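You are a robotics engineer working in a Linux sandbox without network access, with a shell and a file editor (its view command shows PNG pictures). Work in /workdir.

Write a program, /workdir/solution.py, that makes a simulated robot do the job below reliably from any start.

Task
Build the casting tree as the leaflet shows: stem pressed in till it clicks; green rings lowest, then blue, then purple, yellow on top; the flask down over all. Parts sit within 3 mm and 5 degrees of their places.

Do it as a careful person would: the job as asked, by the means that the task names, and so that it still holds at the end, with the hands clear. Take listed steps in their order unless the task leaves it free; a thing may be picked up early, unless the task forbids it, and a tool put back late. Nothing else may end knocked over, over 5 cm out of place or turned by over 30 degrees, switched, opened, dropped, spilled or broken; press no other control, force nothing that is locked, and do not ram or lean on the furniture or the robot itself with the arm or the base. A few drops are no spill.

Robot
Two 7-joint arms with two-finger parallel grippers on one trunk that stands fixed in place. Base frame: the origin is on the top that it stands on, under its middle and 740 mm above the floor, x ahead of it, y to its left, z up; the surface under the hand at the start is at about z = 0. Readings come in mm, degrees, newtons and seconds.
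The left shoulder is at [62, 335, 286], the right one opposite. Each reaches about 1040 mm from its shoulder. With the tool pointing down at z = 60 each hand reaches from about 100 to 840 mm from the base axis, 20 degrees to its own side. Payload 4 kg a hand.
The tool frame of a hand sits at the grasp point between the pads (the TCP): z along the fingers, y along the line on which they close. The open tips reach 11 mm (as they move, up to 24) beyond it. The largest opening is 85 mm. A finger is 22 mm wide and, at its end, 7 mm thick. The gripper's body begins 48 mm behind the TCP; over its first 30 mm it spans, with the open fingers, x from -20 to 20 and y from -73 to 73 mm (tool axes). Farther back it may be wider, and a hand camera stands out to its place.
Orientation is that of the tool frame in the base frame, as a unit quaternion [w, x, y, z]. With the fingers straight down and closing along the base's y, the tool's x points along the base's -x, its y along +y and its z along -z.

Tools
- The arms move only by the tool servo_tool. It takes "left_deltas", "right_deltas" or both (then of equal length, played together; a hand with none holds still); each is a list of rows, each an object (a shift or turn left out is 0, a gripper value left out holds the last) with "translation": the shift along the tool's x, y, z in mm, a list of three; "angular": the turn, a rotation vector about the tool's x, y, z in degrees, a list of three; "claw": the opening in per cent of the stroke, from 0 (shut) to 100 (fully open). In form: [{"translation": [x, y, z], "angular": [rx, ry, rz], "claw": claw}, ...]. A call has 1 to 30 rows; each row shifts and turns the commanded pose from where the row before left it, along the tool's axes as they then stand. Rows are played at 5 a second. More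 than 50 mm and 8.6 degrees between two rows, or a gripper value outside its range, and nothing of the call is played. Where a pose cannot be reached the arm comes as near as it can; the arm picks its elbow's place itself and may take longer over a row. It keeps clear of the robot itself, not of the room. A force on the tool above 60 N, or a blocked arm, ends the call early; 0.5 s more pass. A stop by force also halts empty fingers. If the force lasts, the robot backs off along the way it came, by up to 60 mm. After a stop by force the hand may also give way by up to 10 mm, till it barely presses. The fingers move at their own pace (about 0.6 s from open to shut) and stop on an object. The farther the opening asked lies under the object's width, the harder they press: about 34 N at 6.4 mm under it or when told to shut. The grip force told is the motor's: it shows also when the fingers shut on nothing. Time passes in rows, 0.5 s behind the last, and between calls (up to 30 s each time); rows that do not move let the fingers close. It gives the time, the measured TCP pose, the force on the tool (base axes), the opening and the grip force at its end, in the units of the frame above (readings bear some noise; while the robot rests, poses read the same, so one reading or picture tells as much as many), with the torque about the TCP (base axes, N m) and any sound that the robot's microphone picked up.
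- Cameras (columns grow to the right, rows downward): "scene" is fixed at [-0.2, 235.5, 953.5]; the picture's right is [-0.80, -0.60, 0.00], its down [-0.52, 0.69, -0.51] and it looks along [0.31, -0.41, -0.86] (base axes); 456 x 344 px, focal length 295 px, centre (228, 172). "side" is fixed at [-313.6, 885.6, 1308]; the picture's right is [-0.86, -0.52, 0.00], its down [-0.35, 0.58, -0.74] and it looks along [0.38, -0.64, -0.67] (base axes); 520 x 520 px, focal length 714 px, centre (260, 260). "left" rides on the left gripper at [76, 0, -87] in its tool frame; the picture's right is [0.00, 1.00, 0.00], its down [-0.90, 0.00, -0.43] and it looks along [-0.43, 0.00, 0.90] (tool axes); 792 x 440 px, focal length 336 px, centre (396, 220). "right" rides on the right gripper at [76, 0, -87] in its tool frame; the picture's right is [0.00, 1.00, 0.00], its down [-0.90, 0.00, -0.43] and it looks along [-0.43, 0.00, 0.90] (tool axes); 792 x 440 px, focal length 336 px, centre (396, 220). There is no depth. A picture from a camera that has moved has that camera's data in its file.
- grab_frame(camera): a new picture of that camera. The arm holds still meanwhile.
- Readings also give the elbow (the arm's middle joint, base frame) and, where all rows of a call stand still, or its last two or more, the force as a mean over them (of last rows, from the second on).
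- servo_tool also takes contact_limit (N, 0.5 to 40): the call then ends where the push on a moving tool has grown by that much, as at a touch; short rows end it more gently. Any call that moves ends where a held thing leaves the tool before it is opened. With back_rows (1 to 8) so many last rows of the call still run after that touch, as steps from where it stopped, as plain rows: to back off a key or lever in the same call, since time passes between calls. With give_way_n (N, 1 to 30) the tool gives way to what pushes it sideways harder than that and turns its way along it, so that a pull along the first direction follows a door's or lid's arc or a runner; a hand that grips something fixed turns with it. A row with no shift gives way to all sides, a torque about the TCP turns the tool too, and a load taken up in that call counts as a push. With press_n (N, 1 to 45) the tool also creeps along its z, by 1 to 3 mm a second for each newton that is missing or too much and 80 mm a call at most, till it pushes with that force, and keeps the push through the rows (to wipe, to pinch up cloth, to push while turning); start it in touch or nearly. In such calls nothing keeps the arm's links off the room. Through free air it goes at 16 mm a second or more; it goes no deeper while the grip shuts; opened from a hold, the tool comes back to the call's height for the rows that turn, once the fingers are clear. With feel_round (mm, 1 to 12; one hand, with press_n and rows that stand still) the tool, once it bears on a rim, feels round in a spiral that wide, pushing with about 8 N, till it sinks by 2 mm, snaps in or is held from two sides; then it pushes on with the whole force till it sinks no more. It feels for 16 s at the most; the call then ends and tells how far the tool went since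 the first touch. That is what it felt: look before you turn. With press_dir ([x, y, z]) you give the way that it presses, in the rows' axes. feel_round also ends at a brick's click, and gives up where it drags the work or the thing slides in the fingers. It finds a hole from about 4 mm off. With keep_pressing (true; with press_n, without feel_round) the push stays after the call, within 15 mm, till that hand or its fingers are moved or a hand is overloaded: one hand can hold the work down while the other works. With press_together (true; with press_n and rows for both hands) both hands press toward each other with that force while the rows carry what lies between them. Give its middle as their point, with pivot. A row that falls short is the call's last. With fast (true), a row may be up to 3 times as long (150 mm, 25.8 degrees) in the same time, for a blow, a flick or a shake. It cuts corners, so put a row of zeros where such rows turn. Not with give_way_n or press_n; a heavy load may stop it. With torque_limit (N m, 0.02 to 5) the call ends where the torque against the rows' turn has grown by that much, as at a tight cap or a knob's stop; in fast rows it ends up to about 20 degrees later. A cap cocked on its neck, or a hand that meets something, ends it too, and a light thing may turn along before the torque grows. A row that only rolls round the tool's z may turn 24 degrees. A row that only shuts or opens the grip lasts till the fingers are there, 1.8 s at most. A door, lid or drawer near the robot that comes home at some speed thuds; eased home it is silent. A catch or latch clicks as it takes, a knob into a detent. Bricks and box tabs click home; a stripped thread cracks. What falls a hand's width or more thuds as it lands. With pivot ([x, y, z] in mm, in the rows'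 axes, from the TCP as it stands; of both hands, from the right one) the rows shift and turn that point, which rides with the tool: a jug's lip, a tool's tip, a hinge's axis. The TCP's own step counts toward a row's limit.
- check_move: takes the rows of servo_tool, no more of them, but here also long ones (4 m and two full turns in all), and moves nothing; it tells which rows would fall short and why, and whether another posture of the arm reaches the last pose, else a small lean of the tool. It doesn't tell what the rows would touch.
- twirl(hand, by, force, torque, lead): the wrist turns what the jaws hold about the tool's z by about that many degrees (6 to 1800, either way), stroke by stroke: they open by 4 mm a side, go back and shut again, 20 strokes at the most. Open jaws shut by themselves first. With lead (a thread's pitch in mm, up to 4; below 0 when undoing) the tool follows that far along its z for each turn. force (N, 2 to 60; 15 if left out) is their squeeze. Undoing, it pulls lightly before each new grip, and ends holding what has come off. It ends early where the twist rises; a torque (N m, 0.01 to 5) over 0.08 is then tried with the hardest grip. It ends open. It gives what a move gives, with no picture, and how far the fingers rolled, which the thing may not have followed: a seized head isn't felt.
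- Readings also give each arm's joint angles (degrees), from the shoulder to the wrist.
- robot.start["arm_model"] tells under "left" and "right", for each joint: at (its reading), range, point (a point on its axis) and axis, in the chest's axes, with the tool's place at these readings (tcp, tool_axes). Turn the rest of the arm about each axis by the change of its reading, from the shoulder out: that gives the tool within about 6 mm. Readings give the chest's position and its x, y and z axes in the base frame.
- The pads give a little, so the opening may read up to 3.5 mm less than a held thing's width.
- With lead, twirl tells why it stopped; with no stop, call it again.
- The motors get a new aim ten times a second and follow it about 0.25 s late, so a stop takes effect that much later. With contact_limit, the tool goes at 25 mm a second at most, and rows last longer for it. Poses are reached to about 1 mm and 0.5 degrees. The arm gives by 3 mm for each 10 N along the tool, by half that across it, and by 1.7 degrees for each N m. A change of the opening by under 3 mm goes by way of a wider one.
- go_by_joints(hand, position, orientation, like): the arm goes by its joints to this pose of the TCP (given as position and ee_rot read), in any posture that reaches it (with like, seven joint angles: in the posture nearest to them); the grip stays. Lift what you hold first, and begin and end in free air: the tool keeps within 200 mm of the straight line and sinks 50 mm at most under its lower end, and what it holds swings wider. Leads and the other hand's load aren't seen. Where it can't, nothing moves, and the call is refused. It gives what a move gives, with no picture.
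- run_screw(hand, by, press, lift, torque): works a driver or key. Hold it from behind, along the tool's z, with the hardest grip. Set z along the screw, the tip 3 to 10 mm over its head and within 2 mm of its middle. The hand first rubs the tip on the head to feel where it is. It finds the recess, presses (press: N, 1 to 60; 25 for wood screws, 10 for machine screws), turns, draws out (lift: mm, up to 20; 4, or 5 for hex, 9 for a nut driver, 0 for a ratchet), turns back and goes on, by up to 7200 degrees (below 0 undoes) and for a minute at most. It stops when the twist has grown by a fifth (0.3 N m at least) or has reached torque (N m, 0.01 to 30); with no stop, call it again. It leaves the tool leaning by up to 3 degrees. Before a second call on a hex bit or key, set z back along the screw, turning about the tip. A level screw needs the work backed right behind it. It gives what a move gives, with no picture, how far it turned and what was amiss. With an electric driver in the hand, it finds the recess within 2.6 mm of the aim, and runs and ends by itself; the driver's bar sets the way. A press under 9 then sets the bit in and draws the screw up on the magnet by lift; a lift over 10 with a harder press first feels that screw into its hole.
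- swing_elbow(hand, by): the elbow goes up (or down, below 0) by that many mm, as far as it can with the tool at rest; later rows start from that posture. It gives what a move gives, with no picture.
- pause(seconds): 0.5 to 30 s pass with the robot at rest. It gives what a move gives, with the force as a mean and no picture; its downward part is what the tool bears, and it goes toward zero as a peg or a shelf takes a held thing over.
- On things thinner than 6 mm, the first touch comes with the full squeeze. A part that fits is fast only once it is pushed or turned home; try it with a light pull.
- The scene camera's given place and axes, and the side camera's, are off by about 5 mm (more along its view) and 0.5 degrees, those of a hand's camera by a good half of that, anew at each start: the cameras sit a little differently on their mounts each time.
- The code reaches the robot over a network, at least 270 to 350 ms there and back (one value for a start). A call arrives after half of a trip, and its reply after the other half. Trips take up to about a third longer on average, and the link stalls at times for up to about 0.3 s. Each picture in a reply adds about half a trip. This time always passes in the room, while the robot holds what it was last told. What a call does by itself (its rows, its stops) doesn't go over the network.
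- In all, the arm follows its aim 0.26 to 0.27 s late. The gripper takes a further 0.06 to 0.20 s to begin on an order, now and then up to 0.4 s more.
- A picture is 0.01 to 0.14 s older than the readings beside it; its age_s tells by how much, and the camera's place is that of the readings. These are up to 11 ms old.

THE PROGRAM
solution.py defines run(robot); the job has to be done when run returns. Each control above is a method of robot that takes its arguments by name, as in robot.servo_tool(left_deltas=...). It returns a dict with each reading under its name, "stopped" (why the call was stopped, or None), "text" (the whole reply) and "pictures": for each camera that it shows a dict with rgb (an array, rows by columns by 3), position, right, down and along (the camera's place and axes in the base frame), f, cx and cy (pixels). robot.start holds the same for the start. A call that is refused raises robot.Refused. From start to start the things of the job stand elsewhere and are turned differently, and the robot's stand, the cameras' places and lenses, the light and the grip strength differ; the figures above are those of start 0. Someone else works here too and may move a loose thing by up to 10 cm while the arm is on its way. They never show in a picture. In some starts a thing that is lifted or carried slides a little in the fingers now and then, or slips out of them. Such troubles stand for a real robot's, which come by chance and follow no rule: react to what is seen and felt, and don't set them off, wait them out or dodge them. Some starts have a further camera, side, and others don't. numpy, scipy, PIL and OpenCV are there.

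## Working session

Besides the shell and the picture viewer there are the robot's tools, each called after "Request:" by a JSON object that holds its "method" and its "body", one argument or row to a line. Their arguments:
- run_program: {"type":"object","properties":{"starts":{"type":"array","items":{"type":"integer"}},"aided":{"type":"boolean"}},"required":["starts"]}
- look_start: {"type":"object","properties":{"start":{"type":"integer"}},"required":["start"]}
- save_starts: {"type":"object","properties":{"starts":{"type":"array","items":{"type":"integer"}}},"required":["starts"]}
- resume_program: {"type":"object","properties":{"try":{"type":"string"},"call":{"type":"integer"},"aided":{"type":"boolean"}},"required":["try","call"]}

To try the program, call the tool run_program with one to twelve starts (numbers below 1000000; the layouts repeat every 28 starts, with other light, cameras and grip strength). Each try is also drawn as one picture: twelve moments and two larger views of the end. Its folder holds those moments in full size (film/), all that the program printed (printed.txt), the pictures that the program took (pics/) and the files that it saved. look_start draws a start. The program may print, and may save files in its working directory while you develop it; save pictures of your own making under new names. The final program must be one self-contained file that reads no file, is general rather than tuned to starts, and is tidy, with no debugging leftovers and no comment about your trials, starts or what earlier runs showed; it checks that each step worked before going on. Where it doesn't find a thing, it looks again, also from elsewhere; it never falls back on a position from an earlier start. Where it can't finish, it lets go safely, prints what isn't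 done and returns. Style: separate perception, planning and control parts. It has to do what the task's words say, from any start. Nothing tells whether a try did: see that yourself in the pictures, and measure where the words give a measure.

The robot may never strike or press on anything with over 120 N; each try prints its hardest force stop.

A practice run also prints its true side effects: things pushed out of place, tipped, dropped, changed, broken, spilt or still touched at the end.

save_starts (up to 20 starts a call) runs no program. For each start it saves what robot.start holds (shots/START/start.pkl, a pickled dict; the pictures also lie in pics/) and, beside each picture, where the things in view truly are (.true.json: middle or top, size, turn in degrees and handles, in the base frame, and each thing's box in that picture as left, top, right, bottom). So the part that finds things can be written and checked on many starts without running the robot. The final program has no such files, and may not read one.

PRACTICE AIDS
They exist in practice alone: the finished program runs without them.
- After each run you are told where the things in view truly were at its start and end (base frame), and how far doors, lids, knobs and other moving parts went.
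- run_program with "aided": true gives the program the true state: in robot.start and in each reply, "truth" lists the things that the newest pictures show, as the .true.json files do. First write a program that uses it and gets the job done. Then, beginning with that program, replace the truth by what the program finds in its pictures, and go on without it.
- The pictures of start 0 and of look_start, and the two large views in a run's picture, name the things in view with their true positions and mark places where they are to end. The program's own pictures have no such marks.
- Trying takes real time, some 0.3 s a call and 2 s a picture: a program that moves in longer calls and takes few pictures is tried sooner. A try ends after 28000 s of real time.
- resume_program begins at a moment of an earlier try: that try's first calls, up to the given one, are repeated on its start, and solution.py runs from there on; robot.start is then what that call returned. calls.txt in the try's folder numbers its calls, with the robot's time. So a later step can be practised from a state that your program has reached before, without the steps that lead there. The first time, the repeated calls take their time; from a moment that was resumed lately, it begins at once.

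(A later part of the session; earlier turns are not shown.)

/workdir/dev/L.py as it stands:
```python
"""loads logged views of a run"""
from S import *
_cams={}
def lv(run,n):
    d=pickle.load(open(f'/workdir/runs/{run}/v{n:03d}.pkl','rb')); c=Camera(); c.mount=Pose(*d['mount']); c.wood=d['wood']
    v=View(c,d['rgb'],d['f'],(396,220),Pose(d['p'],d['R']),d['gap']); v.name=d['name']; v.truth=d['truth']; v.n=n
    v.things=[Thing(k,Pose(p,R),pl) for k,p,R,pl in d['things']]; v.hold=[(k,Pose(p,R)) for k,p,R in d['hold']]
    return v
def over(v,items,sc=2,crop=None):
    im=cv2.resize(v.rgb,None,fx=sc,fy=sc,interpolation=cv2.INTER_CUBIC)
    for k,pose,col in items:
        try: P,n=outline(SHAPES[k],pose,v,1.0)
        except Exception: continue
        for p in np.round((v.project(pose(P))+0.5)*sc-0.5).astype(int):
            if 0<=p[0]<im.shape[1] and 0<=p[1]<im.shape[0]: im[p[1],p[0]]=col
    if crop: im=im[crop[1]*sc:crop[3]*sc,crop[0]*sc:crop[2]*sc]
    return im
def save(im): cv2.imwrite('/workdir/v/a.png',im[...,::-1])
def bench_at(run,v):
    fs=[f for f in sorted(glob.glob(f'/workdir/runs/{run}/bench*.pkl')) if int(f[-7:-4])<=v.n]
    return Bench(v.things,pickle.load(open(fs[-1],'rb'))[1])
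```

Request:
{"method": "run_program", "body": {
  "starts": [9,114,120,122,123,124,127,128,129,131,132,133],
  "aided": true
}}

```text
start 9: the program ran to its end; ended at 1618 s after 883 calls; force stops 0; side effects: none; picture: runs/021_start9/film.png
truly, at the start (base frame, mm): signet ring pattern middle [185.0, 197.0, 26.0], turned -74.0 degrees; signet ring pattern middle [191.0, 155.0, 26.0], turned -86.0 degrees; signet ring pattern middle [197.0, 114.0, 26.0], turned -78.0 degrees; signet ring pattern middle [203.0, 72.0, 26.0], turned -90.0 degrees; plain band pattern middle [230.0, 204.0, 25.0], turned -74.0 degrees; plain band pattern middle [236.0, 162.0, 25.0], turned -86.0 degrees; plain band pattern middle [243.0, 121.0, 25.0], turned -78.0 degrees; plain band pattern middle [249.0, 79.0, 25.0], turned -90.0 degrees; claw ring pattern middle [114.0, -99.0, 26.0], turned -94.0 degrees; claw ring pattern middle [106.0, -140.0, 26.0], turned -106.0 degrees; claw ring pattern middle [98.0, -182.0, 26.0], turned -98.0 degrees; claw ring pattern middle [90.0, -223.0, 26.0], turned -110.0 degrees; crest ring pattern middle [180.0, -19.0, 4.0], turned -83.0 degrees; casting flask middle [389.0, -244.0, 76.0], turned -152.0 degrees; wax stem middle [387.0, -96.0, 58.0], turned 28.0 degrees; casting tree leaflet middle [573.0, -50.0, 133.0], turned -90.0 degrees
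truly, at the end (base frame, mm): signet ring pattern middle [281.0, -67.0, 86.0], turned -47.0 degrees; signet ring pattern middle [281.0, -33.0, 86.0], turned 47.0 degrees; signet ring pattern middle [317.0, -66.0, 86.0], turned 47.0 degrees; signet ring pattern middle [316.0, -33.0, 86.0], turned 135.0 degrees; plain band pattern middle [276.0, -50.0, 113.0], turned -90.0 degrees; plain band pattern middle [299.0, -26.0, 112.0], turned 178.0 degrees; plain band pattern middle [299.0, -73.0, 112.0], turned -180.0 degrees; plain band pattern middle [322.0, -50.0, 113.0], turned 91.0 degrees; claw ring pattern middle [317.0, -67.0, 140.0], turned 46.0 degrees; claw ring pattern middle [316.0, -33.0, 140.0], turned -46.0 degrees; claw ring pattern middle [282.0, -67.0, 140.0], turned -45.0 degrees; claw ring pattern middle [282.0, -33.0, 140.0], turned -134.0 degrees; crest ring pattern middle [300.0, -51.0, 165.0], turned 0.0 degrees; casting flask middle [298.0, -50.0, 110.0], turned 14.0 degrees; wax stem middle [299.0, -50.0, 96.0], turned 0.0 degrees; green case middle [309.0, -555.0, 13.0], turned -87.0 degrees
The casting tree is built.

start 114: the program ran to its end; ended at 1641 s after 917 calls; force stops 0; side effects: none; picture: runs/021_start114/film.png
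truly, at the start (base frame, mm): signet ring pattern middle [152.0, 87.0, 26.0], turned -54.0 degrees; signet ring pattern middle [172.0, 50.0, 26.0], turned -66.0 degrees; signet ring pattern middle [193.0, 14.0, 26.0], turned -58.0 degrees; signet ring pattern middle [214.0, -23.0, 26.0], turned -70.0 degrees; plain band pattern middle [192.0, 109.0, 25.0], turned -54.0 degrees; plain band pattern middle [213.0, 73.0, 25.0], turned -66.0 degrees; plain band pattern middle [233.0, 36.0, 25.0], turned -58.0 degrees; plain band pattern middle [254.0, 0.0, 25.0], turned -70.0 degrees; claw ring pattern middle [319.0, -293.0, 26.0], turned -57.0 degrees; claw ring pattern middle [338.0, -330.0, 26.0], turned -69.0 degrees; claw ring pattern middle [357.0, -368.0, 26.0], turned -61.0 degrees; claw ring pattern middle [376.0, -405.0, 26.0], turned -73.0 degrees; crest ring pattern middle [453.0, -189.0, 4.0], turned 1.0 degrees; casting flask middle [329.0, -510.0, 76.0], turned 92.0 degrees; wax stem middle [443.0, -113.0, 58.0], turned -138.0 degrees; drilled block middle [368.0, -339.0, 8.0], turned -64.0 degrees
truly, at the end (base frame, mm): signet ring pattern middle [366.0, -167.0, 86.0], turned 44.0 degrees; signet ring pattern middle [332.0, -132.0, 86.0], turned -137.0 degrees; signet ring pattern middle [366.0, -132.0, 86.0], turned 137.0 degrees; signet ring pattern middle [332.0, -168.0, 86.0], turned -43.0 degrees; plain band pattern middle [349.0, -173.0, 113.0], turned -1.0 degrees; plain band pattern middle [349.0, -126.0, 113.0], turned 1.0 degrees; plain band pattern middle [373.0, -150.0, 112.0], turned -90.0 degrees; plain band pattern middle [326.0, -150.0, 112.0], turned -91.0 degrees; claw ring pattern middle [332.0, -132.0, 140.0], turned -136.0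 degrees; claw ring pattern middle [332.0, -167.0, 140.0], turned -44.0 degrees; claw ring pattern middle [366.0, -132.0, 140.0], turned 136.0 degrees; claw ring pattern middle [366.0, -167.0, 140.0], turned 44.0 degrees; crest ring pattern middle [349.0, -150.0, 165.0], turned 1.0 degrees; casting flask middle [350.0, -150.0, 110.0], turned -149.0 degrees; wax stem middle [349.0, -150.0, 96.0], turned -90.0 degrees; green case middle [359.0, -655.0, 13.0], turned -87.0 degrees
The casting tree is built.

start 120: the program ran to its end; ended at 1846 s after 983 calls; force stops 0; side effects: none; picture: runs/021_start120/film.png
truly, at the start (base frame, mm): signet ring pattern middle [255.0, 243.0, 26.0], turned -84.0 degrees; signet ring pattern middle [254.0, 201.0, 26.0], turned -96.0 degrees; signet ring pattern middle [254.0, 159.0, 26.0], turned -88.0 degrees; signet ring pattern middle [253.0, 117.0, 26.0], turned -100.0 degrees; plain band pattern middle [301.0, 242.0, 25.0], turned -84.0 degrees; plain band pattern middle [300.0, 200.0, 25.0], turned -96.0 degrees; plain band pattern middle [300.0, 158.0, 25.0], turned -88.0 degrees; plain band pattern middle [299.0, 116.0, 25.0], turned -100.0 degrees; claw ring pattern middle [188.0, -192.0, 26.0], turned -56.0 degrees; claw ring pattern middle [225.0, -267.0, 26.0], turned -60.0 degrees; claw ring pattern middle [244.0, -304.0, 26.0], turned -72.0 degrees; crest ring pattern middle [235.0, -3.0, 4.0], turned -99.0 degrees; casting flask middle [441.0, -127.0, 76.0], turned 59.0 degrees; wax stem middle [154.0, 70.0, 58.0], turned 26.0 degrees; casting tree leaflet middle [623.0, -50.0, 133.0], turned -90.0 degrees; drilled block middle [277.0, 179.0, 8.0], turned -91.0 degrees
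truly, at the end (base frame, mm): signet ring pattern middle [367.0, -66.0, 86.0], turned 48.0 degrees; signet ring pattern middle [331.0, -33.0, 86.0], turned -132.0 degrees; signet ring pattern middle [332.0, -67.0, 86.0], turned -45.0 degrees; signet ring pattern middle [367.0, -33.0, 86.0], turned 134.0 degrees; plain band pattern middle [372.0, -50.0, 113.0], turned 88.0 degrees; plain band pattern middle [326.0, -50.0, 113.0], turned -90.0 degrees; plain band pattern middle [349.0, -73.0, 112.0], turned 0.0 degrees; plain band pattern middle [349.0, -26.0, 112.0], turned -178.0 degrees; claw ring pattern middle [366.0, -33.0, 140.0], turned 135.0 degrees; claw ring pattern middle [331.0, -33.0, 140.0], turned -134.0 degrees; crest ring pattern middle [349.0, -50.0, 165.0], turned -180.0 degrees; casting flask middle [349.0, -49.0, 110.0], turned 135.0 degrees; wax stem middle [349.0, -50.0, 96.0], turned -179.0 degrees; green case middle [359.0, -555.0, 13.0], turned -87.0 degrees; blue case middle [279.0, -550.0, 13.0], turned -94.0 degrees; mailer left back ear middle [307.0, -640.0, 2.0], turned to 0.0 degrees (shut 90.0, open 0.0)
truly, parts that move: mailer left back ear turns from 90 (shut) to 0 (open) degrees: 0 at the start, 0 to 0 on the way, 0 at the end
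The casting tree is built.

start 122: the program ran to its end; ended at 1817 s after 1000 calls; force stops 0; side effects: none; picture: runs/021_start122/film.png
truly, at the start (base frame, mm): signet ring pattern middle [249.0, 252.0, 26.0], turned -107.0 degrees; signet ring pattern middle [231.0, 214.0, 26.0], turned -119.0 degrees; signet ring pattern middle [214.0, 175.0, 26.0], turned -111.0 degrees; signet ring pattern middle [197.0, 137.0, 26.0], turned -123.0 degrees; plain band pattern middle [291.0, 233.0, 25.0], turned -107.0 degrees; plain band pattern middle [273.0, 195.0, 25.0], turned -119.0 degrees; plain band pattern middle [256.0, 156.0, 25.0], turned -111.0 degrees; plain band pattern middle [239.0, 118.0, 25.0], turned -123.0 degrees; claw ring pattern middle [222.0, -187.0, 26.0], turned -86.0 degrees; claw ring pattern middle [220.0, -229.0, 26.0], turned -98.0 degrees; claw ring pattern middle [217.0, -271.0, 26.0], turned -90.0 degrees; claw ring pattern middle [215.0, -313.0, 26.0], turned -102.0 degrees; crest ring pattern middle [113.0, 13.0, 4.0], turned 71.0 degrees; casting flask middle [390.0, -183.0, 76.0], turned -103.0 degrees; wax stem middle [58.0, 91.0, 58.0], turned -8.0 degrees; casting tree leaflet middle [584.0, -26.0, 133.0], turned -90.0 degrees
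truly, at the end (base frame, mm): signet ring pattern middle [282.0, -18.0, 86.0], turned -43.0 degrees; signet ring pattern middle [316.0, 18.0, 86.0], turned 135.0 degrees; signet ring pattern middle [282.0, 17.0, 86.0], turned -135.0 degrees; signet ring pattern middle [316.0, -18.0, 86.0], turned 44.0 degrees; plain band pattern middle [276.0, 0.0, 112.0], turned -87.0 degrees; plain band pattern middle [322.0, 0.0, 112.0], turned 91.0 degrees; plain band pattern middle [299.0, 23.0, 113.0], turned -178.0 degrees; plain band pattern middle [299.0, -23.0, 113.0], turned 1.0 degrees; claw ring pattern middle [282.0, -17.0, 140.0], turned 136.0 degrees; claw ring pattern middle [316.0, 18.0, 140.0], turned 136.0 degrees; claw ring pattern middle [282.0, 18.0, 140.0], turned -136.0 degrees; claw ring pattern middle [316.0, -17.0, 140.0], turned 45.0 degrees; crest ring pattern middle [300.0, 0.0, 165.0], turned 179.0 degrees; casting flask middle [299.0, 1.0, 110.0], turned -105.0 degrees; wax stem middle [299.0, 0.0, 96.0], turned 90.0 degrees; mailer left lid wing middle [330.0, -600.0, 2.0], turned to 0.0 degrees (shut 90.0, open 0.0)
truly, parts that move: mailer left lid wing turns from 90 (shut) to 0 (open) degrees: 0 at the start, 0 to 0 on the way, 0 at the end
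The casting tree is built.

start 123: the program ran to its end; ended at 3152 s after 1828 calls; force stops 0; side effects: none; picture: runs/021_start123/film.png
truly, at the start (base frame, mm): signet ring pattern middle [112.0, 119.0, 26.0], turned -64.0 degrees; signet ring pattern middle [126.0, 79.0, 26.0], turned -76.0 degrees; signet ring pattern middle [139.0, 39.0, 26.0], turned -68.0 degrees; signet ring pattern middle [153.0, -1.0, 26.0], turned -80.0 degrees; plain band pattern middle [156.0, 133.0, 25.0], turned -64.0 degrees; plain band pattern middle [169.0, 94.0, 25.0], turned -76.0 degrees; plain band pattern middle [183.0, 54.0, 25.0], turned -68.0 degrees; plain band pattern middle [196.0, 14.0, 25.0], turned -80.0 degrees; claw ring pattern middle [226.0, -199.0, 26.0], turned -80.0 degrees; claw ring pattern middle [229.0, -241.0, 26.0], turned -92.0 degrees; claw ring pattern middle [231.0, -283.0, 26.0], turned -84.0 degrees; claw ring pattern middle [234.0, -325.0, 26.0], turned -96.0 degrees; crest ring pattern middle [479.0, -53.0, 4.0], turned -166.0 degrees; casting flask middle [410.0, -185.0, 76.0], turned -13.0 degrees; wax stem middle [216.0, -76.0, 58.0], turned 161.0 degrees; stem rest middle [419.0, 100.0, 9.0], turned -90.0 degrees
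truly, at the end (base frame, mm): signet ring pattern middle [331.0, -33.0, 86.0], turned -134.0 degrees; signet ring pattern middle [367.0, -67.0, 86.0], turned 46.0 degrees; signet ring pattern middle [367.0, -33.0, 86.0], turned 134.0 degrees; signet ring pattern middle [332.0, -67.0, 86.0], turned -46.0 degrees; plain band pattern middle [349.0, -74.0, 112.0], turned -10.0 degrees; plain band pattern middle [261.0, 184.0, 4.0], turned -90.0 degrees; plain band pattern middle [349.0, -26.0, 112.0], turned -170.0 degrees; plain band pattern middle [326.0, -51.0, 112.0], turned -99.0 degrees; claw ring pattern middle [226.0, -199.0, 26.0], turned -80.0 degrees; claw ring pattern middle [229.0, -241.0, 26.0], turned -92.0 degrees; claw ring pattern middle [231.0, -283.0, 26.0], turned -84.0 degrees; claw ring pattern middle [234.0, -325.0, 26.0], turned -96.0 degrees; crest ring pattern middle [479.0, -53.0, 4.0], turned -166.0 degrees; casting flask middle [410.0, -185.0, 76.0], turned -13.0 degrees; wax stem middle [349.0, -50.0, 96.0], turned -180.0 degrees; green case middle [359.0, -555.0, 13.0], turned -87.0 degrees
Trying again: the blue ring does not go into its socket
Trying again: the blue part cannot be made out in the hand
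Trying again: the blue part cannot be made out in the hand
Trying again: the blue part cannot be made out in the hand
Trying again: the blue ring does not go into its socket
Trying again: the blue part cannot be made out in the hand
Trying again: the blue part cannot be made out in the hand
Trying again: the blue ring does not go into its socket
Not finished, as dev time cap. Still to be built in: blue, purple, yellow, flask.

start 124: the program ran to its end; ended at 1525 s after 804 calls; force stops 0; side effects: none; picture: runs/021_start124/film.png
truly, at the start (base frame, mm): signet ring pattern middle [243.0, 82.0, 26.0], turned -73.0 degrees; signet ring pattern middle [250.0, 41.0, 26.0], turned -85.0 degrees; signet ring pattern middle [257.0, -1.0, 26.0], turned -77.0 degrees; signet ring pattern middle [264.0, -42.0, 26.0], turned -89.0 degrees; plain band pattern middle [289.0, 90.0, 25.0], turned -73.0 degrees; plain band pattern middle [296.0, 48.0, 25.0], turned -85.0 degrees; plain band pattern middle [303.0, 7.0, 25.0], turned -77.0 degrees; plain band pattern middle [310.0, -34.0, 25.0], turned -89.0 degrees; claw ring pattern middle [371.0, -300.0, 26.0], turned -112.0 degrees; claw ring pattern middle [350.0, -336.0, 26.0], turned -124.0 degrees; claw ring pattern middle [329.0, -373.0, 26.0], turned -116.0 degrees; claw ring pattern middle [309.0, -409.0, 26.0], turned -128.0 degrees; crest ring pattern middle [446.0, -202.0, 4.0], turned 57.0 degrees; casting flask middle [551.0, -449.0, 76.0], turned -11.0 degrees; wax stem middle [255.0, -110.0, 58.0], turned -67.0 degrees; drilled block middle [360.0, -366.0, 8.0], turned -119.0 degrees
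truly, at the end (base frame, mm): signet ring pattern middle [367.0, -166.0, 86.0], turned 48.0 degrees; signet ring pattern middle [332.0, -167.0, 86.0], turned -44.0 degrees; signet ring pattern middle [331.0, -133.0, 86.0], turned 48.0 degrees; signet ring pattern middle [366.0, -132.0, 86.0], turned 135.0 degrees; plain band pattern middle [326.0, -150.0, 113.0], turned -89.0 degrees; plain band pattern middle [349.0, -173.0, 112.0], turned 3.0 degrees; plain band pattern middle [349.0, -126.0, 112.0], turned 3.0 degrees; plain band pattern middle [372.0, -150.0, 113.0], turned 90.0 degrees; claw ring pattern middle [331.0, -133.0, 140.0], turned 46.0 degrees; claw ring pattern middle [366.0, -133.0, 140.0], turned -44.0 degrees; claw ring pattern middle [367.0, -167.0, 140.0], turned 46.0 degrees; claw ring pattern middle [332.0, -167.0, 140.0], turned -45.0 degrees; crest ring pattern middle [349.0, -150.0, 165.0], turned 179.0 degrees; casting flask middle [349.0, -149.0, 110.0], turned -26.0 degrees; wax stem middle [349.0, -150.0, 96.0], turned 1.0 degrees; green case middle [359.0, -655.0, 13.0], turned -87.0 degrees
The casting tree is built.

start 127: the program ran to its end; ended at 1792 s after 999 calls; force stops 0; side effects: none; picture: runs/021_start127/film.png
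truly, at the start (base frame, mm): signet ring pattern middle [175.0, 260.0, 26.0], turned -102.0 degrees; signet ring pattern middle [165.0, 176.0, 26.0], turned -106.0 degrees; plain band pattern middle [226.0, 296.0, 25.0], turned -90.0 degrees; plain band pattern middle [221.0, 254.0, 25.0], turned -102.0 degrees; plain band pattern middle [216.0, 212.0, 25.0], turned -94.0 degrees; plain band pattern middle [211.0, 171.0, 25.0], turned -106.0 degrees; claw ring pattern middle [167.0, -52.0, 26.0], turned -66.0 degrees; claw ring pattern middle [179.0, -93.0, 26.0], turned -78.0 degrees; claw ring pattern middle [191.0, -133.0, 26.0], turned -70.0 degrees; claw ring pattern middle [203.0, -173.0, 26.0], turned -82.0 degrees; crest ring pattern middle [224.0, -244.0, 4.0], turned 26.0 degrees; casting flask middle [429.0, -235.0, 76.0], turned -161.0 degrees; wax stem middle [348.0, -62.0, 58.0], turned 110.0 degrees; stem rest middle [419.0, 200.0, 9.0], turned -90.0 degrees; casting tree leaflet middle [616.0, 30.0, 133.0], turned -91.0 degrees; drilled block middle [207.0, -106.0, 8.0], turned -73.0 degrees
truly, at the end (base frame, mm): signet ring pattern middle [366.0, 68.0, 86.0], turned 137.0 degrees; signet ring pattern middle [366.0, 33.0, 86.0], turned 44.0 degrees; signet ring pattern middle [332.0, 68.0, 86.0], turned -137.0 degrees; signet ring pattern middle [332.0, 32.0, 86.0], turned -43.0 degrees; plain band pattern middle [325.0, 50.0, 112.0], turned -92.0 degrees; plain band pattern middle [349.0, 27.0, 113.0], turned 0.0 degrees; plain band pattern middle [349.0, 73.0, 113.0], turned 180.0 degrees; plain band pattern middle [372.0, 50.0, 112.0], turned 90.0 degrees; claw ring pattern middle [366.0, 67.0, 140.0], turned 136.0 degrees; claw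 ring pattern middle [332.0, 33.0, 140.0], turned 135.0 degrees; claw ring pattern middle [332.0, 68.0, 140.0], turned -136.0 degrees; claw ring pattern middle [366.0, 33.0, 140.0], turned 44.0 degrees; crest ring pattern middle [349.0, 50.0, 165.0], turned 179.0 degrees; casting flask middle [348.0, 50.0, 110.0], turned -69.0 degrees; wax stem middle [349.0, 50.0, 96.0], turned -90.0 degrees; window frame middle [389.0, 495.0, 6.0], turned -90.0 degrees
truly, parts that move: mailer left lid wing turns from 90 (shut) to 0 (open) degrees: 0 at the start, 0 to 0 on the way, 0 at the end; mailer back wall turns from 90 (shut) to 0 (open) degrees: -0 at the start, -0 to -0 on the way, -0 at the end; mailer lid turns from 90 (shut) to 0 (open) degrees: -0 at the start, -0 to -0 on the way, -0 at the end
Trying again: the flask part is not where it was
The casting tree is built.

start 128: the program ran to its end; ended at 1758 s after 936 calls; force stops 0; side effects: none; picture: runs/021_start128/film.png
truly, at the start (base frame, mm): signet ring pattern middle [183.0, 191.0, 26.0], turned -115.0 degrees; signet ring pattern middle [161.0, 156.0, 26.0], turned -127.0 degrees; signet ring pattern middle [139.0, 120.0, 26.0], turned -119.0 degrees; signet ring pattern middle [117.0, 84.0, 26.0], turned -131.0 degrees; plain band pattern middle [222.0, 167.0, 25.0], turned -115.0 degrees; plain band pattern middle [200.0, 131.0, 25.0], turned -127.0 degrees; plain band pattern middle [178.0, 96.0, 25.0], turned -119.0 degrees; plain band pattern middle [156.0, 60.0, 25.0], turned -131.0 degrees; claw ring pattern middle [216.0, -177.0, 26.0], turned -91.0 degrees; claw ring pattern middle [210.0, -219.0, 26.0], turned -103.0 degrees; claw ring pattern middle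 [205.0, -260.0, 26.0], turned -95.0 degrees; claw ring pattern middle [199.0, -302.0, 26.0], turned -107.0 degrees; crest ring pattern middle [436.0, -248.0, 4.0], turned 1.0 degrees; casting flask middle [536.0, -370.0, 76.0], turned -179.0 degrees; wax stem middle [249.0, -74.0, 58.0], turned -155.0 degrees; casting tree leaflet middle [597.0, -26.0, 133.0], turned -87.0 degrees
truly, at the end (base frame, mm): signet ring pattern middle [366.0, -67.0, 86.0], turned 45.0 degrees; signet ring pattern middle [366.0, -32.0, 86.0], turned 136.0 degrees; signet ring pattern middle [332.0, -67.0, 86.0], turned -45.0 degrees; signet ring pattern middle [332.0, -33.0, 86.0], turned -135.0 degrees; plain band pattern middle [349.0, -73.0, 113.0], turned -2.0 degrees; plain band pattern middle [349.0, -27.0, 113.0], turned -178.0 degrees; plain band pattern middle [326.0, -50.0, 112.0], turned -89.0 degrees; plain band pattern middle [372.0, -50.0, 112.0], turned 90.0 degrees; claw ring pattern middle [332.0, -33.0, 140.0], turned -136.0 degrees; claw ring pattern middle [366.0, -32.0, 140.0], turned 136.0 degrees; claw ring pattern middle [332.0, -68.0, 140.0], turned -44.0 degrees; claw ring pattern middle [366.0, -67.0, 140.0], turned 46.0 degrees; crest ring pattern middle [349.0, -49.0, 165.0], turned 179.0 degrees; casting flask middle [348.0, -51.0, 110.0], turned -90.0 degrees; wax stem middle [349.0, -50.0, 96.0], turned 90.0 degrees; green case middle [359.0, -555.0, 13.0], turned -87.0 degrees
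The casting tree is built.

start 129: the program ran to its end; ended at 1653 s after 878 calls; force stops 0; side effects: none; picture: runs/021_start129/film.png
truly, at the start (base frame, mm): signet ring pattern middle [252.0, 123.0, 26.0], turned -70.0 degrees; signet ring pattern middle [262.0, 82.0, 26.0], turned -82.0 degrees; signet ring pattern middle [271.0, 41.0, 26.0], turned -74.0 degrees; signet ring pattern middle [281.0, 1.0, 26.0], turned -86.0 degrees; plain band pattern middle [297.0, 134.0, 25.0], turned -70.0 degrees; plain band pattern middle [307.0, 93.0, 25.0], turned -82.0 degrees; plain band pattern middle [316.0, 52.0, 25.0], turned -74.0 degrees; plain band pattern middle [326.0, 11.0, 25.0], turned -86.0 degrees; claw ring pattern middle [169.0, -206.0, 26.0], turned -86.0 degrees; claw ring pattern middle [167.0, -248.0, 26.0], turned -98.0 degrees; claw ring pattern middle [165.0, -290.0, 26.0], turned -90.0 degrees; claw ring pattern middle [163.0, -332.0, 26.0], turned -102.0 degrees; crest ring pattern middle [469.0, -139.0, 4.0], turned 51.0 degrees; casting flask middle [441.0, -433.0, 76.0], turned 116.0 degrees; wax stem middle [361.0, -309.0, 58.0], turned 40.0 degrees; casting tree leaflet middle [631.0, -160.0, 133.0], turned -90.0 degrees
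truly, at the end (base frame, mm): signet ring pattern middle [332.0, -167.0, 86.0], turned -45.0 degrees; signet ring pattern middle [366.0, -133.0, 86.0], turned 135.0 degrees; signet ring pattern middle [367.0, -167.0, 86.0], turned 47.0 degrees; signet ring pattern middle [331.0, -133.0, 86.0], turned -133.0 degrees; plain band pattern middle [326.0, -149.0, 113.0], turned -90.0 degrees; plain band pattern middle [349.0, -173.0, 112.0], turned 177.0 degrees; plain band pattern middle [349.0, -126.0, 112.0], turned 0.0 degrees; plain band pattern middle [372.0, -150.0, 113.0], turned 89.0 degrees; claw ring pattern middle [367.0, -133.0, 140.0], turned 134.0 degrees; claw ring pattern middle [366.0, -167.0, 140.0], turned 45.0 degrees; claw ring pattern middle [332.0, -133.0, 140.0], turned -135.0 degrees; claw ring pattern middle [332.0, -167.0, 140.0], turned -46.0 degrees; crest ring pattern middle [349.0, -149.0, 165.0], turned 179.0 degrees; casting flask middle [349.0, -149.0, 110.0], turned -141.0 degrees; wax stem middle [349.0, -150.0, 96.0], turned 0.0 degrees; green case middle [359.0, -655.0, 13.0], turned -87.0 degrees
Trying again: the flask part is not where it was
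The casting tree is built.

start 131: the program ran to its end; ended at 1518 s after 830 calls; force stops 0; side effects: none; picture: runs/021_start131/film.png
truly, at the start (base frame, mm): signet ring pattern middle [162.0, 176.0, 26.0], turned -93.0 degrees; signet ring pattern middle [155.0, 134.0, 26.0], turned -105.0 degrees; signet ring pattern middle [148.0, 93.0, 26.0], turned -97.0 degrees; signet ring pattern middle [141.0, 52.0, 26.0], turned -109.0 degrees; plain band pattern middle [208.0, 168.0, 25.0], turned -93.0 degrees; plain band pattern middle [200.0, 127.0, 25.0], turned -105.0 degrees; plain band pattern middle [193.0, 85.0, 25.0], turned -97.0 degrees; plain band pattern middle [186.0, 44.0, 25.0], turned -109.0 degrees; claw ring pattern middle [307.0, -96.0, 26.0], turned -92.0 degrees; claw ring pattern middle [301.0, -138.0, 26.0], turned -104.0 degrees; claw ring pattern middle [294.0, -179.0, 26.0], turned -96.0 degrees; claw ring pattern middle [287.0, -221.0, 26.0], turned -108.0 degrees; crest ring pattern middle [442.0, -157.0, 4.0], turned 149.0 degrees; casting flask middle [491.0, -314.0, 76.0], turned 98.0 degrees; wax stem middle [454.0, -37.0, 58.0], turned 143.0 degrees; stem rest middle [419.0, 150.0, 9.0], turned -90.0 degrees
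truly, at the end (base frame, mm): signet ring pattern middle [366.0, 18.0, 86.0], turned 137.0 degrees; signet ring pattern middle [366.0, -18.0, 86.0], turned 43.0 degrees; signet ring pattern middle [332.0, 17.0, 86.0], turned -135.0 degrees; signet ring pattern middle [332.0, -18.0, 86.0], turned -43.0 degrees; plain band pattern middle [349.0, 23.0, 113.0], turned -180.0 degrees; plain band pattern middle [349.0, -23.0, 113.0], turned 179.0 degrees; plain band pattern middle [372.0, 0.0, 112.0], turned 89.0 degrees; plain band pattern middle [326.0, 0.0, 112.0], turned -90.0 degrees; claw ring pattern middle [366.0, 17.0, 140.0], turned -44.0 degrees; claw ring pattern middle [332.0, 17.0, 140.0], turned -136.0 degrees; claw ring pattern middle [332.0, -17.0, 140.0], turned -44.0 degrees; claw ring pattern middle [366.0, -17.0, 140.0], turned 44.0 degrees; crest ring pattern middle [349.0, -1.0, 165.0], turned 0.0 degrees; casting flask middle [348.0, 0.0, 110.0], turned -67.0 degrees; wax stem middle [349.0, 0.0, 96.0], turned 90.0 degrees; window frame middle [389.0, 445.0, 6.0], turned -90.0 degrees
truly, parts that move: mailer left back ear turns from 90 (shut) to 0 (open) degrees: 0 at the start, 0 to 0 on the way, 0 at the end
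The casting tree is built.

start 132: the program ran to its end; ended at 1465 s after 791 calls; force stops 0; side effects: none; picture: runs/021_start132/film.png
truly, at the start (base frame, mm): signet ring pattern middle [107.0, 162.0, 26.0], turned -67.0 degrees; signet ring pattern middle [118.0, 121.0, 26.0], turned -79.0 degrees; signet ring pattern middle [130.0, 81.0, 26.0], turned -71.0 degrees; signet ring pattern middle [142.0, 41.0, 26.0], turned -83.0 degrees; plain band pattern middle [151.0, 174.0, 25.0], turned -67.0 degrees; plain band pattern middle [163.0, 134.0, 25.0], turned -79.0 degrees; plain band pattern middle [174.0, 94.0, 25.0], turned -71.0 degrees; plain band pattern middle [186.0, 53.0, 25.0], turned -83.0 degrees; crest ring pattern middle [416.0, -172.0, 4.0], turned -76.0 degrees; casting flask middle [514.0, -357.0, 76.0], turned 58.0 degrees; wax stem middle [454.0, -7.0, 58.0], turned 160.0 degrees; casting tree leaflet middle [628.0, -35.0, 133.0], turned -91.0 degrees; stem rest middle [419.0, 100.0, 9.0], turned -90.0 degrees; drilled block middle [146.0, 107.0, 8.0], turned -74.0 degrees; drilled block middle [177.0, -141.0, 8.0], turned -100.0 degrees
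truly, at the end (base frame, mm): signet ring pattern middle [332.0, -32.0, 86.0], turned -137.0 degrees; signet ring pattern middle [332.0, -68.0, 86.0], turned -43.0 degrees; signet ring pattern middle [366.0, -67.0, 86.0], turned 44.0 degrees; signet ring pattern middle [366.0, -32.0, 86.0], turned 137.0 degrees; plain band pattern middle [349.0, -73.0, 113.0], turned 0.0 degrees; plain band pattern middle [326.0, -50.0, 112.0], turned 91.0 degrees; plain band pattern middle [372.0, -50.0, 112.0], turned 89.0 degrees; plain band pattern middle [349.0, -26.0, 113.0], turned -180.0 degrees; claw ring pattern middle [332.0, -32.0, 140.0], turned -136.0 degrees; claw ring pattern middle [366.0, -33.0, 140.0], turned -44.0 degrees; claw ring pattern middle [366.0, -67.0, 140.0], turned 44.0 degrees; claw ring pattern middle [332.0, -67.0, 140.0], turned -45.0 degrees; crest ring pattern middle [349.0, -50.0, 165.0], turned 2.0 degrees; casting flask middle [348.0, -50.0, 110.0], turned 178.0 degrees; wax stem middle [349.0, -50.0, 96.0], turned -90.0 degrees; green case middle [359.0, -555.0, 13.0], turned -87.0 degrees
truly, parts that move: mailer left back ear turns from 90 (shut) to 0 (open) degrees: 0 at the start, 0 to 0 on the way, 0 at the end; mailer left lid wing turns from 90 (shut) to 0 (open) degrees: 0 at the start, 0 to 0 on the way, 0 at the end; mailer left side turns from 90 (shut) to 0 (open) degrees: 0 at the start, 0 to 0 on the way, 0 at the end
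The casting tree is built.

start 133: the program ran to its end; ended at 1694 s after 909 calls; force stops 0; side effects: none; picture: runs/021_start133/film.png
truly, at the start (base frame, mm): signet ring pattern middle [218.0, 178.0, 26.0], turned -118.0 degrees; signet ring pattern middle [194.0, 144.0, 26.0], turned -130.0 degrees; signet ring pattern middle [170.0, 110.0, 26.0], turned -122.0 degrees; signet ring pattern middle [145.0, 75.0, 26.0], turned -134.0 degrees; plain band pattern middle [256.0, 152.0, 25.0], turned -118.0 degrees; plain band pattern middle [232.0, 117.0, 25.0], turned -130.0 degrees; plain band pattern middle [207.0, 83.0, 25.0], turned -122.0 degrees; plain band pattern middle [183.0, 49.0, 25.0], turned -134.0 degrees; claw ring pattern middle [366.0, -118.0, 26.0], turned -71.0 degrees; claw ring pattern middle [375.0, -160.0, 26.0], turned -83.0 degrees; claw ring pattern middle [383.0, -201.0, 26.0], turned -75.0 degrees; claw ring pattern middle [392.0, -242.0, 26.0], turned -87.0 degrees; crest ring pattern middle [203.0, -104.0, 4.0], turned -99.0 degrees; casting flask middle [558.0, -336.0, 76.0], turned 118.0 degrees; wax stem middle [245.0, -26.0, 58.0], turned -67.0 degrees; casting tree leaflet middle [602.0, 10.0, 133.0], turned -94.0 degrees
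truly, at the end (base frame, mm): signet ring pattern middle [366.0, 18.0, 86.0], turned 137.0 degrees; signet ring pattern middle [332.0, 17.0, 86.0], turned -135.0 degrees; signet ring pattern middle [366.0, -18.0, 86.0], turned 43.0 degrees; signet ring pattern middle [332.0, -18.0, 86.0], turned -43.0 degrees; plain band pattern middle [372.0, 0.0, 112.0], turned 91.0 degrees; plain band pattern middle [326.0, 0.0, 112.0], turned 91.0 degrees; plain band pattern middle [348.0, 23.0, 113.0], turned 2.0 degrees; plain band pattern middle [349.0, -23.0, 113.0], turned -1.0 degrees; claw ring pattern middle [332.0, 17.0, 140.0], turned -135.0 degrees; claw ring pattern middle [366.0, 18.0, 140.0], turned -44.0 degrees; claw ring pattern middle [366.0, -17.0, 140.0], turned 45.0 degrees; claw ring pattern middle [332.0, -17.0, 140.0], turned -44.0 degrees; crest ring pattern middle [348.0, -1.0, 165.0], turned 1.0 degrees; casting flask middle [349.0, -1.0, 110.0], turned -75.0 degrees; wax stem middle [349.0, 0.0, 96.0], turned 90.0 degrees; mailer left back ear middle [307.0, -590.0, 2.0], turned to 0.0 degrees (shut 90.0, open 0.0)
truly, parts that move: mailer left back ear turns from 90 (shut) to 0 (open) degrees: 0 at the start, 0 to 0 on the way, 0 at the end
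The casting tree is built.
```

```bash
cd /workdir/runs; grep -n "CHOOSE\|TROUBLE\|judge\|UNREACH" 021_start123/log.txt | cut -c1-175 | sed -n 9,60p; n=$(grep -n -m1 "TROUBLE" 021_start123/log.txt | cut -d: -f1); sed -n "$((n-48)),${n}p" 021_start123/log.txt | grep -v "reply touch\|creep" | cut -c1-170
```

```text
73:[ 543.2   801]  judge 36 green q0.71 True [-0.1  0.8 -0.2 -0.4 -0.2 -0.9] TRUE d[0.  0.3 0.2] yaw135 tilt46 (mine 45.6)
74:[ 543.2   808] CHOOSE blue [196.  14.  34.] right cost 4.5 hold [ 0.  0. 19.] ax[-0.38 -0.   -0.93] yaw90.0 to [320. -50. 120.] True
87:[ 620.4   885]  judge 41 blue q0.85 True [-0.1  0.8 -0.7 -2.   0.3 -0. ] TRUE d[-0.3  0.1 -1.3] yaw-90 tilt45 (mine 44.0)
88:[ 620.4   890] CHOOSE blue [156. 133.  35.] right cost 4.6 hold [ 0.  0. 17.] ax[-0.38 -0.   -0.93] yaw90.0 to [349. -79. 120.] True
100:[ 690.5   953]  judge 45 blue q0.86 True [-0.   1.  -0.6 -0.8 -0.2 -0.8] TRUE d[-0.  0.  0.] yaw0 tilt45 (mine 45.2)
101:[ 690.5   956] CHOOSE blue [183.  53.  35.] right cost 5.1 hold [ 4.   0.  18.5] ax[-0.38 -0.   -0.93] yaw90.0 to [349. -21. 120.] True
112:[ 761.6  1033]  judge 49 blue q0.89 True [-0.2  1.  -0.2 -1.5 -0.1 -0.1] TRUE d[-0.  -0.5  0.3] yaw-180 tilt45 (mine 44.5)
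113:[ 761.6  1034] CHOOSE blue [170.  93.  35.] right cost 2.7 hold [ 0.  0. 17.] ax[-0.38 -0.   -0.93] yaw90.0 to [378. -50. 120.] True
175:[ 993.5  1356] TROUBLE the blue ring does not go into its socket
182:[1133.9  1538] CHOOSE blue [494. 203.   3.] left cost 10.4 hold [-0.   0.  21.1] ax[-1. -0. -0.] yaw90.0 to [378. -50. 120.] True
193:[1218.4  1617] TROUBLE the blue part cannot be made out in the hand
200:[1356.1  1807] CHOOSE blue [481. 200.   3.] left cost 10.6 hold [-0.   0.  21.1] ax[-1. -0. -0.] yaw90.0 to [378. -50. 120.] True
211:[1452.0  1892] TROUBLE the blue part cannot be made out in the hand
218:[1585.6  2048] CHOOSE blue [482. 199.   3.] left cost 9.6 hold [-0.  0. 21.] ax[-1. -0.  0.] yaw90.0 to [378. -50. 120.] True
229:[1680.7  2125] TROUBLE the blue part cannot be made out in the hand
236:[1819.3  2274] CHOOSE blue [482. 198.   3.] left cost 10.8 hold [-6.6  0.  21. ] ax[-0.96  0.   -0.27] yaw89.9 to [378. -50. 120.] True
289:[2060.6  2510] TROUBLE the blue ring does not go into its socket
296:[2195.5  2661] CHOOSE blue [477. 199.   3.] left cost 10.7 hold [-6.6  0.  21. ] ax[-0.96 -0.   -0.26] yaw89.8 to [378. -50. 120.] True
306:[2291.9  2740] CHOOSE blue [476. 201.   4.] left cost 9.4 hold [-0.   0.  21.1] ax[-1.  0.  0.] yaw90.0 to [378. -50. 120.] True
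316:[2349.1  2799] CHOOSE blue [473. 201.   3.] left cost 9.5 hold [-0.   0.  21.1] ax[-1. -0.  0.] yaw90.0 to [378. -50. 120.] True
327:[2409.1  2850] TROUBLE the blue part cannot be made out in the hand
334:[2547.2  2998] CHOOSE blue [475. 201.   2.] left cost 8.8 hold [-0.   0.  21.1] ax[-1.    0.    0.01] yaw90.0 to [378. -50. 120.] True
345:[2660.6  3107] CHOOSE blue [482. 200.   3.] left cost 9.5 hold [-0.   0.  21.2] ax[-1.  0. -0.] yaw90.0 to [378. -50. 120.] True
356:[2713.7  3168] TROUBLE the blue part cannot be made out in the hand
363:[2850.8  3343] CHOOSE blue [480. 200.   3.] left cost 10.6 hold [-6.6  0.  21. ] ax[-0.96  0.   -0.27] yaw89.9 to [378. -50. 120.] True
415:[3095.2  3624] TROUBLE the blue ring does not go into its socket
[ 838.1  1123]  push left 6.6 off [-0.  -0.2  6.6  0.  -0.2  0.2] F [0.9 2.3 1.4]
[ 842.4  1131]  held 54 q0.96 gap22.4 d [ 0.4  0.  -0.4] [-0.  -0.4  0.1] TRUE d[-0.3  0.   0.5] yaw90 tilt41 (mine 40.6)
[ 842.4  1131]  lineup [-0.23  0.06  0.08]
[ 855.6  1150]  push left 9.7 off [ 0.5 -0.8  9.7 -0.5  0.1  0. ] F [-0.1  1.3  2.2]
[ 859.8  1158]  held 55 q0.93 gap22.4 d [ 0.2  0.  -0.2] [-0.  -0.2 -0. ] TRUE d[-0.8 -0.5  0.9] yaw90 tilt42 (mine 41.4)
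[ 859.8  1158]  lineup [-0.1  -0.1   0.02]
[ 873.5  1178]  push left 6.6 off [-0.1 -0.9  6.6 -0.  -0.1 -0. ] F [ 1.2 -1.8  0.8]
[ 879.9  1193]  push left 6.7 off [ 0.1 -0.6  6.7 -0.2  0.1  0.3] F [ 0.9 -4.7  0.4]
[ 884.2  1202]  held 56 q0.90 gap22.4 d [ 0.1  0.  -0.1] [-0.1 -1.1  0.1] TRUE d[-0.4 -0.   0.6] yaw90 tilt41 (mine 40.3)
[ 884.2  1202]  lineup [-0.14 -0.03  0.08]
[ 896.2  1216]  push left 10.4 off [-0.1 -0.2 10.4 -0.1  0.1 -0.1] F [-0.3 -0.   0.2]
[ 900.4  1224]  held 57 q0.95 gap22.4 d [ 0.2  0.  -0.1] [-0.2 -1.   0. ] TRUE d[ 0.1 -0.4  0.4] yaw90 tilt42 (mine 41.2)
[ 900.4  1224]  lineup [-0.08 -0.04  0.03]
[ 913.5  1241]  push left 10.8 off [ 0.5 -0.1 10.8  0.1  0.1 -0.1] F [-1.1  0.8  0.8]
[ 917.6  1248]  held 58 q0.93 gap22.4 d [ 0.1 -0.  -0. ] [-0.2 -1.   0.1] TRUE d[ 0.  -0.2  0.4] yaw90 tilt42 (mine 41.0)
[ 917.6  1248]  lineup [-0.25 -0.13  0.04]
[ 931.2  1266]  push left 6.9 off [ 0.9 -0.5  6.9  0.4 -0.1  0.1] F [ 2.6  0.4 -0.3]
[ 936.1  1276]  push left 6.7 off [ 0.9 -0.1  6.7 -0.1 -0.3  0.1] F [ 4.4 -0.3  0.7]
[ 940.4  1285]  held 59 q0.96 gap22.4 d [ 0.1  0.  -0.1] [-0.2 -1.1 -0.1] TRUE d[-0.5  0.4 -0. ] yaw90 tilt41 (mine 40.7)
[ 940.4  1285]  lineup [-0.15 -0.03  0.02]
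[ 954.1  1302]  push left 6.3 off [ 0.5 -0.1  6.3  0.4  0.1  0.1] F [-0.4 -0.4  0.3]
[ 957.5  1309]  push left 6.2 off [ 0.4  0.2  6.2  0.  -0.2 -0.2] F [-0.1 -0.1  1.2]
[ 961.9  1317]  held 60 q0.92 gap22.4 d [0. 0. 0.] [-0.2 -1.   0. ] TRUE d[-0.3  0.4  0. ] yaw90 tilt42 (mine 41.0)
[ 961.9  1317]  lineup [-0.22 -0.09  0.04]
[ 975.2  1333]  push left 11.3 off [-0.3  1.1 11.3 -0.1  0.1 -0. ] F [-0.2  0.1  0.5]
[ 979.4  1339]  held 61 q0.95 gap22.4 d [ 0.2  0.  -0.1] [-0.2 -1.  -0.1] TRUE d[-0.   0.2  0.1] yaw90 tilt42 (mine 40.9)
[ 979.4  1339]  lineup [-0.02 -0.26  0.01]
[ 992.3  1355]  push left 11.5 off [-0.7 -0.2 11.5  0.2 -0.5  0.1] F [-0.3  0.   0.2]
[ 993.5  1356] TROUBLE the blue ring does not go into its socket
```

```bash
cd /workdir/runs; export OMP_NUM_THREADS=1 OPENBLAS_NUM_THREADS=1; sed -n '113,127p;175,194p;236,262p' 021_start123/log.txt | cut -c1-190; cd ../dev; cat > t45.py <<'E'
from L import *
ims=[]
for n in (53,56,59,61):
    v=lv('021_start123',n); st=[t for t in v.things if t.kind=='stem'][0]
    ims.append(over(v,[],3,(270,40,530,330)))
save(np.vstack([np.hstack(ims[:2]),np.hstack(ims[2:])]))
E
python3 t45.py
```

```text
[ 761.6  1034] CHOOSE blue [170.  93.  35.] right cost 2.7 hold [ 0.  0. 17.] ax[-0.38 -0.   -0.93] yaw90.0 to [378. -50. 120.] True
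[ 774.4  1044]   at right [193.  99.  92.] q [ 47  46 -25  89   0  62 -52] elbow [ 274 -114  580]
[ 775.7  1046]  locate 50 blue ('q0.88', [0.0, 0.3, -0.0], np.float64(0.9), 'TRUE d[-0.5  0.4 -0.1] yaw-77 tilt0 (mine 0.2)')
[ 784.7  1053]   creep [ 0.1 -0.8  0.5  0.  -0.1  0.1]
[ 790.9  1059]  shut 22.7 [-0.   0.   0.1]
[ 795.5  1065]  held 51 q0.96 gap22.7 d [-0.3  0.   0.2] [-1.1  0.3  0.6] TRUE d[-0.4 -0.5 -0.7] yaw-77 tilt1 (mine 1.1)
[ 809.9  1082]   elbow [ 397. -336.  538.] [ 298. -249.  622.] 4.0s [0.1 0. ]
[ 813.4  1086]   at right [404. -49. 158.] q [ 19  41 -24  82   4  75 141] elbow [ 322 -244  607]
[ 816.1  1091]  held 52 q0.94 gap22.4 d [-7.4 -0.   1.1] [ -8.7 -22.    1.4] TRUE d[-0.6 -0.1  0. ] yaw89 tilt21 (mine 20.4)
[ 819.9  1097]  held 53 q0.93 gap22.4 d [ 0.2  0.  -0.2] [-0.1 -0.2  0. ] TRUE d[-0.6 -0.3  0. ] yaw90 tilt41 (mine 40.8)
[ 819.9  1097]  lineup [-0.01 -0.05  0.05]
[ 829.7  1107]   creep [ 0.5  0.1 -0.1 -0.1  0.3  0.5]
[ 832.2  1111]    reply touch None [388.8 -47.  142.3] [ 1.1 -0.3  1.1]
[ 833.5  1114]  push left 6.6 off [ 0.2  0.4  6.6  0.1 -0.2  0.3] F [-0.3 -0.5  0.3]
[ 835.5  1118]    reply touch None [388.8 -46.9 142.2] [0.6 0.4 1.1]
[ 993.5  1356] TROUBLE the blue ring does not go into its socket
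[ 997.4  1362]  held 62 q0.83 gap22.4 d [ 0.1 -0.  -0. ] [-0.2 -1.  -0.2] TRUE d[-0.2 -0.   0.4] yaw90 tilt42 (mine 41.2)
[1019.4  1394]   at right [447. 203.  52.] q [76 63  3 71 58 60 63] elbow [154  34 475]
[1020.7  1397]  held 63 q0.90 gap22.4 d [-0.1 -0.   0. ] [-0.3 -0.7 -0. ] TRUE d[ 0.3 -0.3 -0.1] yaw90 tilt50 (mine 49.9)
[1029.1  1406]    reply touch None [471.5 204.7  27.2] [ 0.8  0.7 -0.1]
[1040.0  1417]  locate 65 blue ('q0.87', [0.9, -0.1, -0.3], np.float64(2.8), 'TRUE d[-17.3   1.2  -1.2] yaw86 tilt90 (mine 90.9)')
[1133.9  1537] STOCK missing [] [('base', [349.0, -50.0, -1.0]), ('blue', [494.0, 203.0, 3.0]), ('purple', [234.0, -325.0, 35.0]), ('purple', [227.0, -199.0, 35.0]), ('purple', [229.0, -241.
[1133.9  1538] CHOOSE blue [494. 203.   3.] left cost 10.4 hold [-0.   0.  21.1] ax[-1. -0. -0.] yaw90.0 to [378. -50. 120.] True
[1169.4  1559]   at left [494. 203.  69.] q [ 30  38  21 104 -20  41   5] elbow [289 204 617]
[1170.7  1562]  locate 78 blue ('q0.93', [0.0, 0.2, 0.7], np.float64(0.3), 'TRUE d[-0.1  0.1 -0.7] yaw86 tilt90 (mine 89.7)')
[1179.5  1568]   creep [ 0.   0.7  1.1  0.2 -0.1 -0.1]
[1186.3  1573]  shut 22.8 [-0.1 -0.1  0.1]
[1191.1  1580]  held 79 q0.94 gap22.8 d [-0.3 -0.   0.6] [0.  0.2 0.7] TRUE d[ 0.4  0.3 -0.3] yaw86 tilt90 (mine 89.5)
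[1205.3  1595]   at left [380. -50. 157.] q [ 82  34   7 117  74  46  40] elbow [ 97  98 635]
[1208.0  1601]  held 80 q0.26 gap22.8 d [ 0.2 -0.   0.4] [ 0.5 -1.   0.1] TRUE d[ 0.4 -0.4 -1. ] yaw-93 tilt41 (mine 39.7)
[1211.5  1606]  held 81 q0.22 gap22.8 d [-0.1 -0.   0.8] [ 0.7 -1.8 -0.2] TRUE d[ 0.6 -0.9 -0.3] yaw-93 tilt41 (mine 39.1)
[1215.0  1612]  held 82 q0.21 gap22.8 d [0.2 0.  0.5] [ 0.5 -0.9  1.6] TRUE d[ 1.  -0.4 -0.6] yaw-93 tilt41 (mine 40.0)
[1218.4  1617]  held 83 q0.21 gap22.8 d [0.1 0.  0.4] [ 0.8 -0.8  0.8] TRUE d[ 1.  -0.6 -0.5] yaw-93 tilt41 (mine 40.1)
[1218.4  1617] TROUBLE the blue part cannot be made out in the hand
[1221.7  1622]  held 84 q0.30 gap22.8 d [46.  -0.  11.2] [-2.2 67.1 -1.1] TRUE d[ 14.   22.4 -11.6] yaw-4 tilt45 (mine 107.9)
[1819.3  2274] CHOOSE blue [482. 198.   3.] left cost 10.8 hold [-6.6  0.  21. ] ax[-0.96  0.   -0.27] yaw89.9 to [378. -50. 120.] True
[1866.2  2300]   at left [481. 209.  68.] q [-14  40 -28 109   5  32  77] elbow [317 400 611]
[1868.8  2303]  locate 144 blue ('q0.96', [0.2, 0.1, 0.7], np.float64(1.0), 'TRUE d[-0.2 -0.4 -0.6] yaw0 tilt90 (mine 89.8)')
[1877.8  2309]   creep [-0.4 -0.2 -0.4  0.1  0.1  0.2]
[1884.9  2315]    reply touch None [481.3 198.3  25.6] [-0.08 -0.34  0.42]
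[1889.0  2317]  shut 22.9 [-0.1 -0.  -0. ]
[1892.5  2323]  held 145 q0.94 gap22.9 d [0.2 0.  0.7] [ 0.6 -0.1 -0.4] TRUE d[ 0.  -0.3 -0.8] yaw0 tilt91 (mine 89.6)
[1903.8  2332]   at left [379. -50. 160.] q [ 47  33 -31 109  67  54  60] elbow [220 168 640]
[1906.5  2336]  held 146 q0.52 gap22.9 d [0.5 0.  0.3] [0.1 0.3 0.7] TRUE d[ 0.6  0.3 -0.3] yaw-90 tilt42 (mine 41.5)
[1906.5  2336]  lineup [ 0.32  0.28 -0.21]
[1916.5  2343]   creep [-0.4  0.8  0.9 -0.2  0.2 -0.3]
[1918.6  2346]    reply touch None [367.5 -49.5 144.8] [1.1 0.6 0.9]
[1919.9  2347]  push left 11.1 off [ 0.1 -0.1 11.1 -0.1  0.1 -0.2] F [ 0.2 -0.8  1.1]
[1924.0  2353]  held 147 q0.52 gap22.9 d [0.4 0.  0.4] [-0.   0.6  1.3] TRUE d[ 0.2  0.3 -0.7] yaw-89 tilt41 (mine 41.2)
[1924.0  2353]  lineup [ 0.42  0.21 -0.02]
[1933.9  2360]   creep [-0.3  0.2 -0.1  0.1 -0.1 -0.3]
[1936.1  2362]    reply touch None [367.2 -49.9 145.6] [0.4 0.2 0.1]
[1937.4  2364]  push left 11.6 off [-0.3  0.5 11.6 -0.3 -0.1 -0.2] F [ 0.2 -0.3  1.2]
[1941.5  2370]  held 148 q0.51 gap22.9 d [ 0.4 -0.   0.4] [ 0.2  0.3 -0.4] TRUE d[ 0.1 -0.  -0.7] yaw-89 tilt41 (mine 40.8)
[1941.5  2370]  lineup [ 0.38  0.09 -0.16]
[1951.3  2378]   creep [-0.9  0.  -0.8  0.1  0.   0.2]
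[1953.5  2381]    reply touch None [366.7 -50.1 146. ] [ 1.  -0.1  0.4]
[1954.8  2383]  push left 11.5 off [-0.5 -0.2 11.5 -0.1  0.1 -0.3] F [ 0.1 -0.6  1.1]
[1958.9  2389]  held 149 q0.49 gap22.9 d [ 0.5 -0.   0.3] [ 0.6  0.5 -0.4] TRUE d[ 0.6 -0.1  0.1] yaw-89 tilt42 (mine 41.3)
[1958.9  2389]  lineup [ 0.41  0.09 -0.12]
[1967.5  2398]   creep [ 0.1  0.1 -1.7  0.1 -0.   0.2]
[1970.0  2401]    reply touch None [368.8 -50.7 143.2] [ 2.3 -0.6 -0.5]
```

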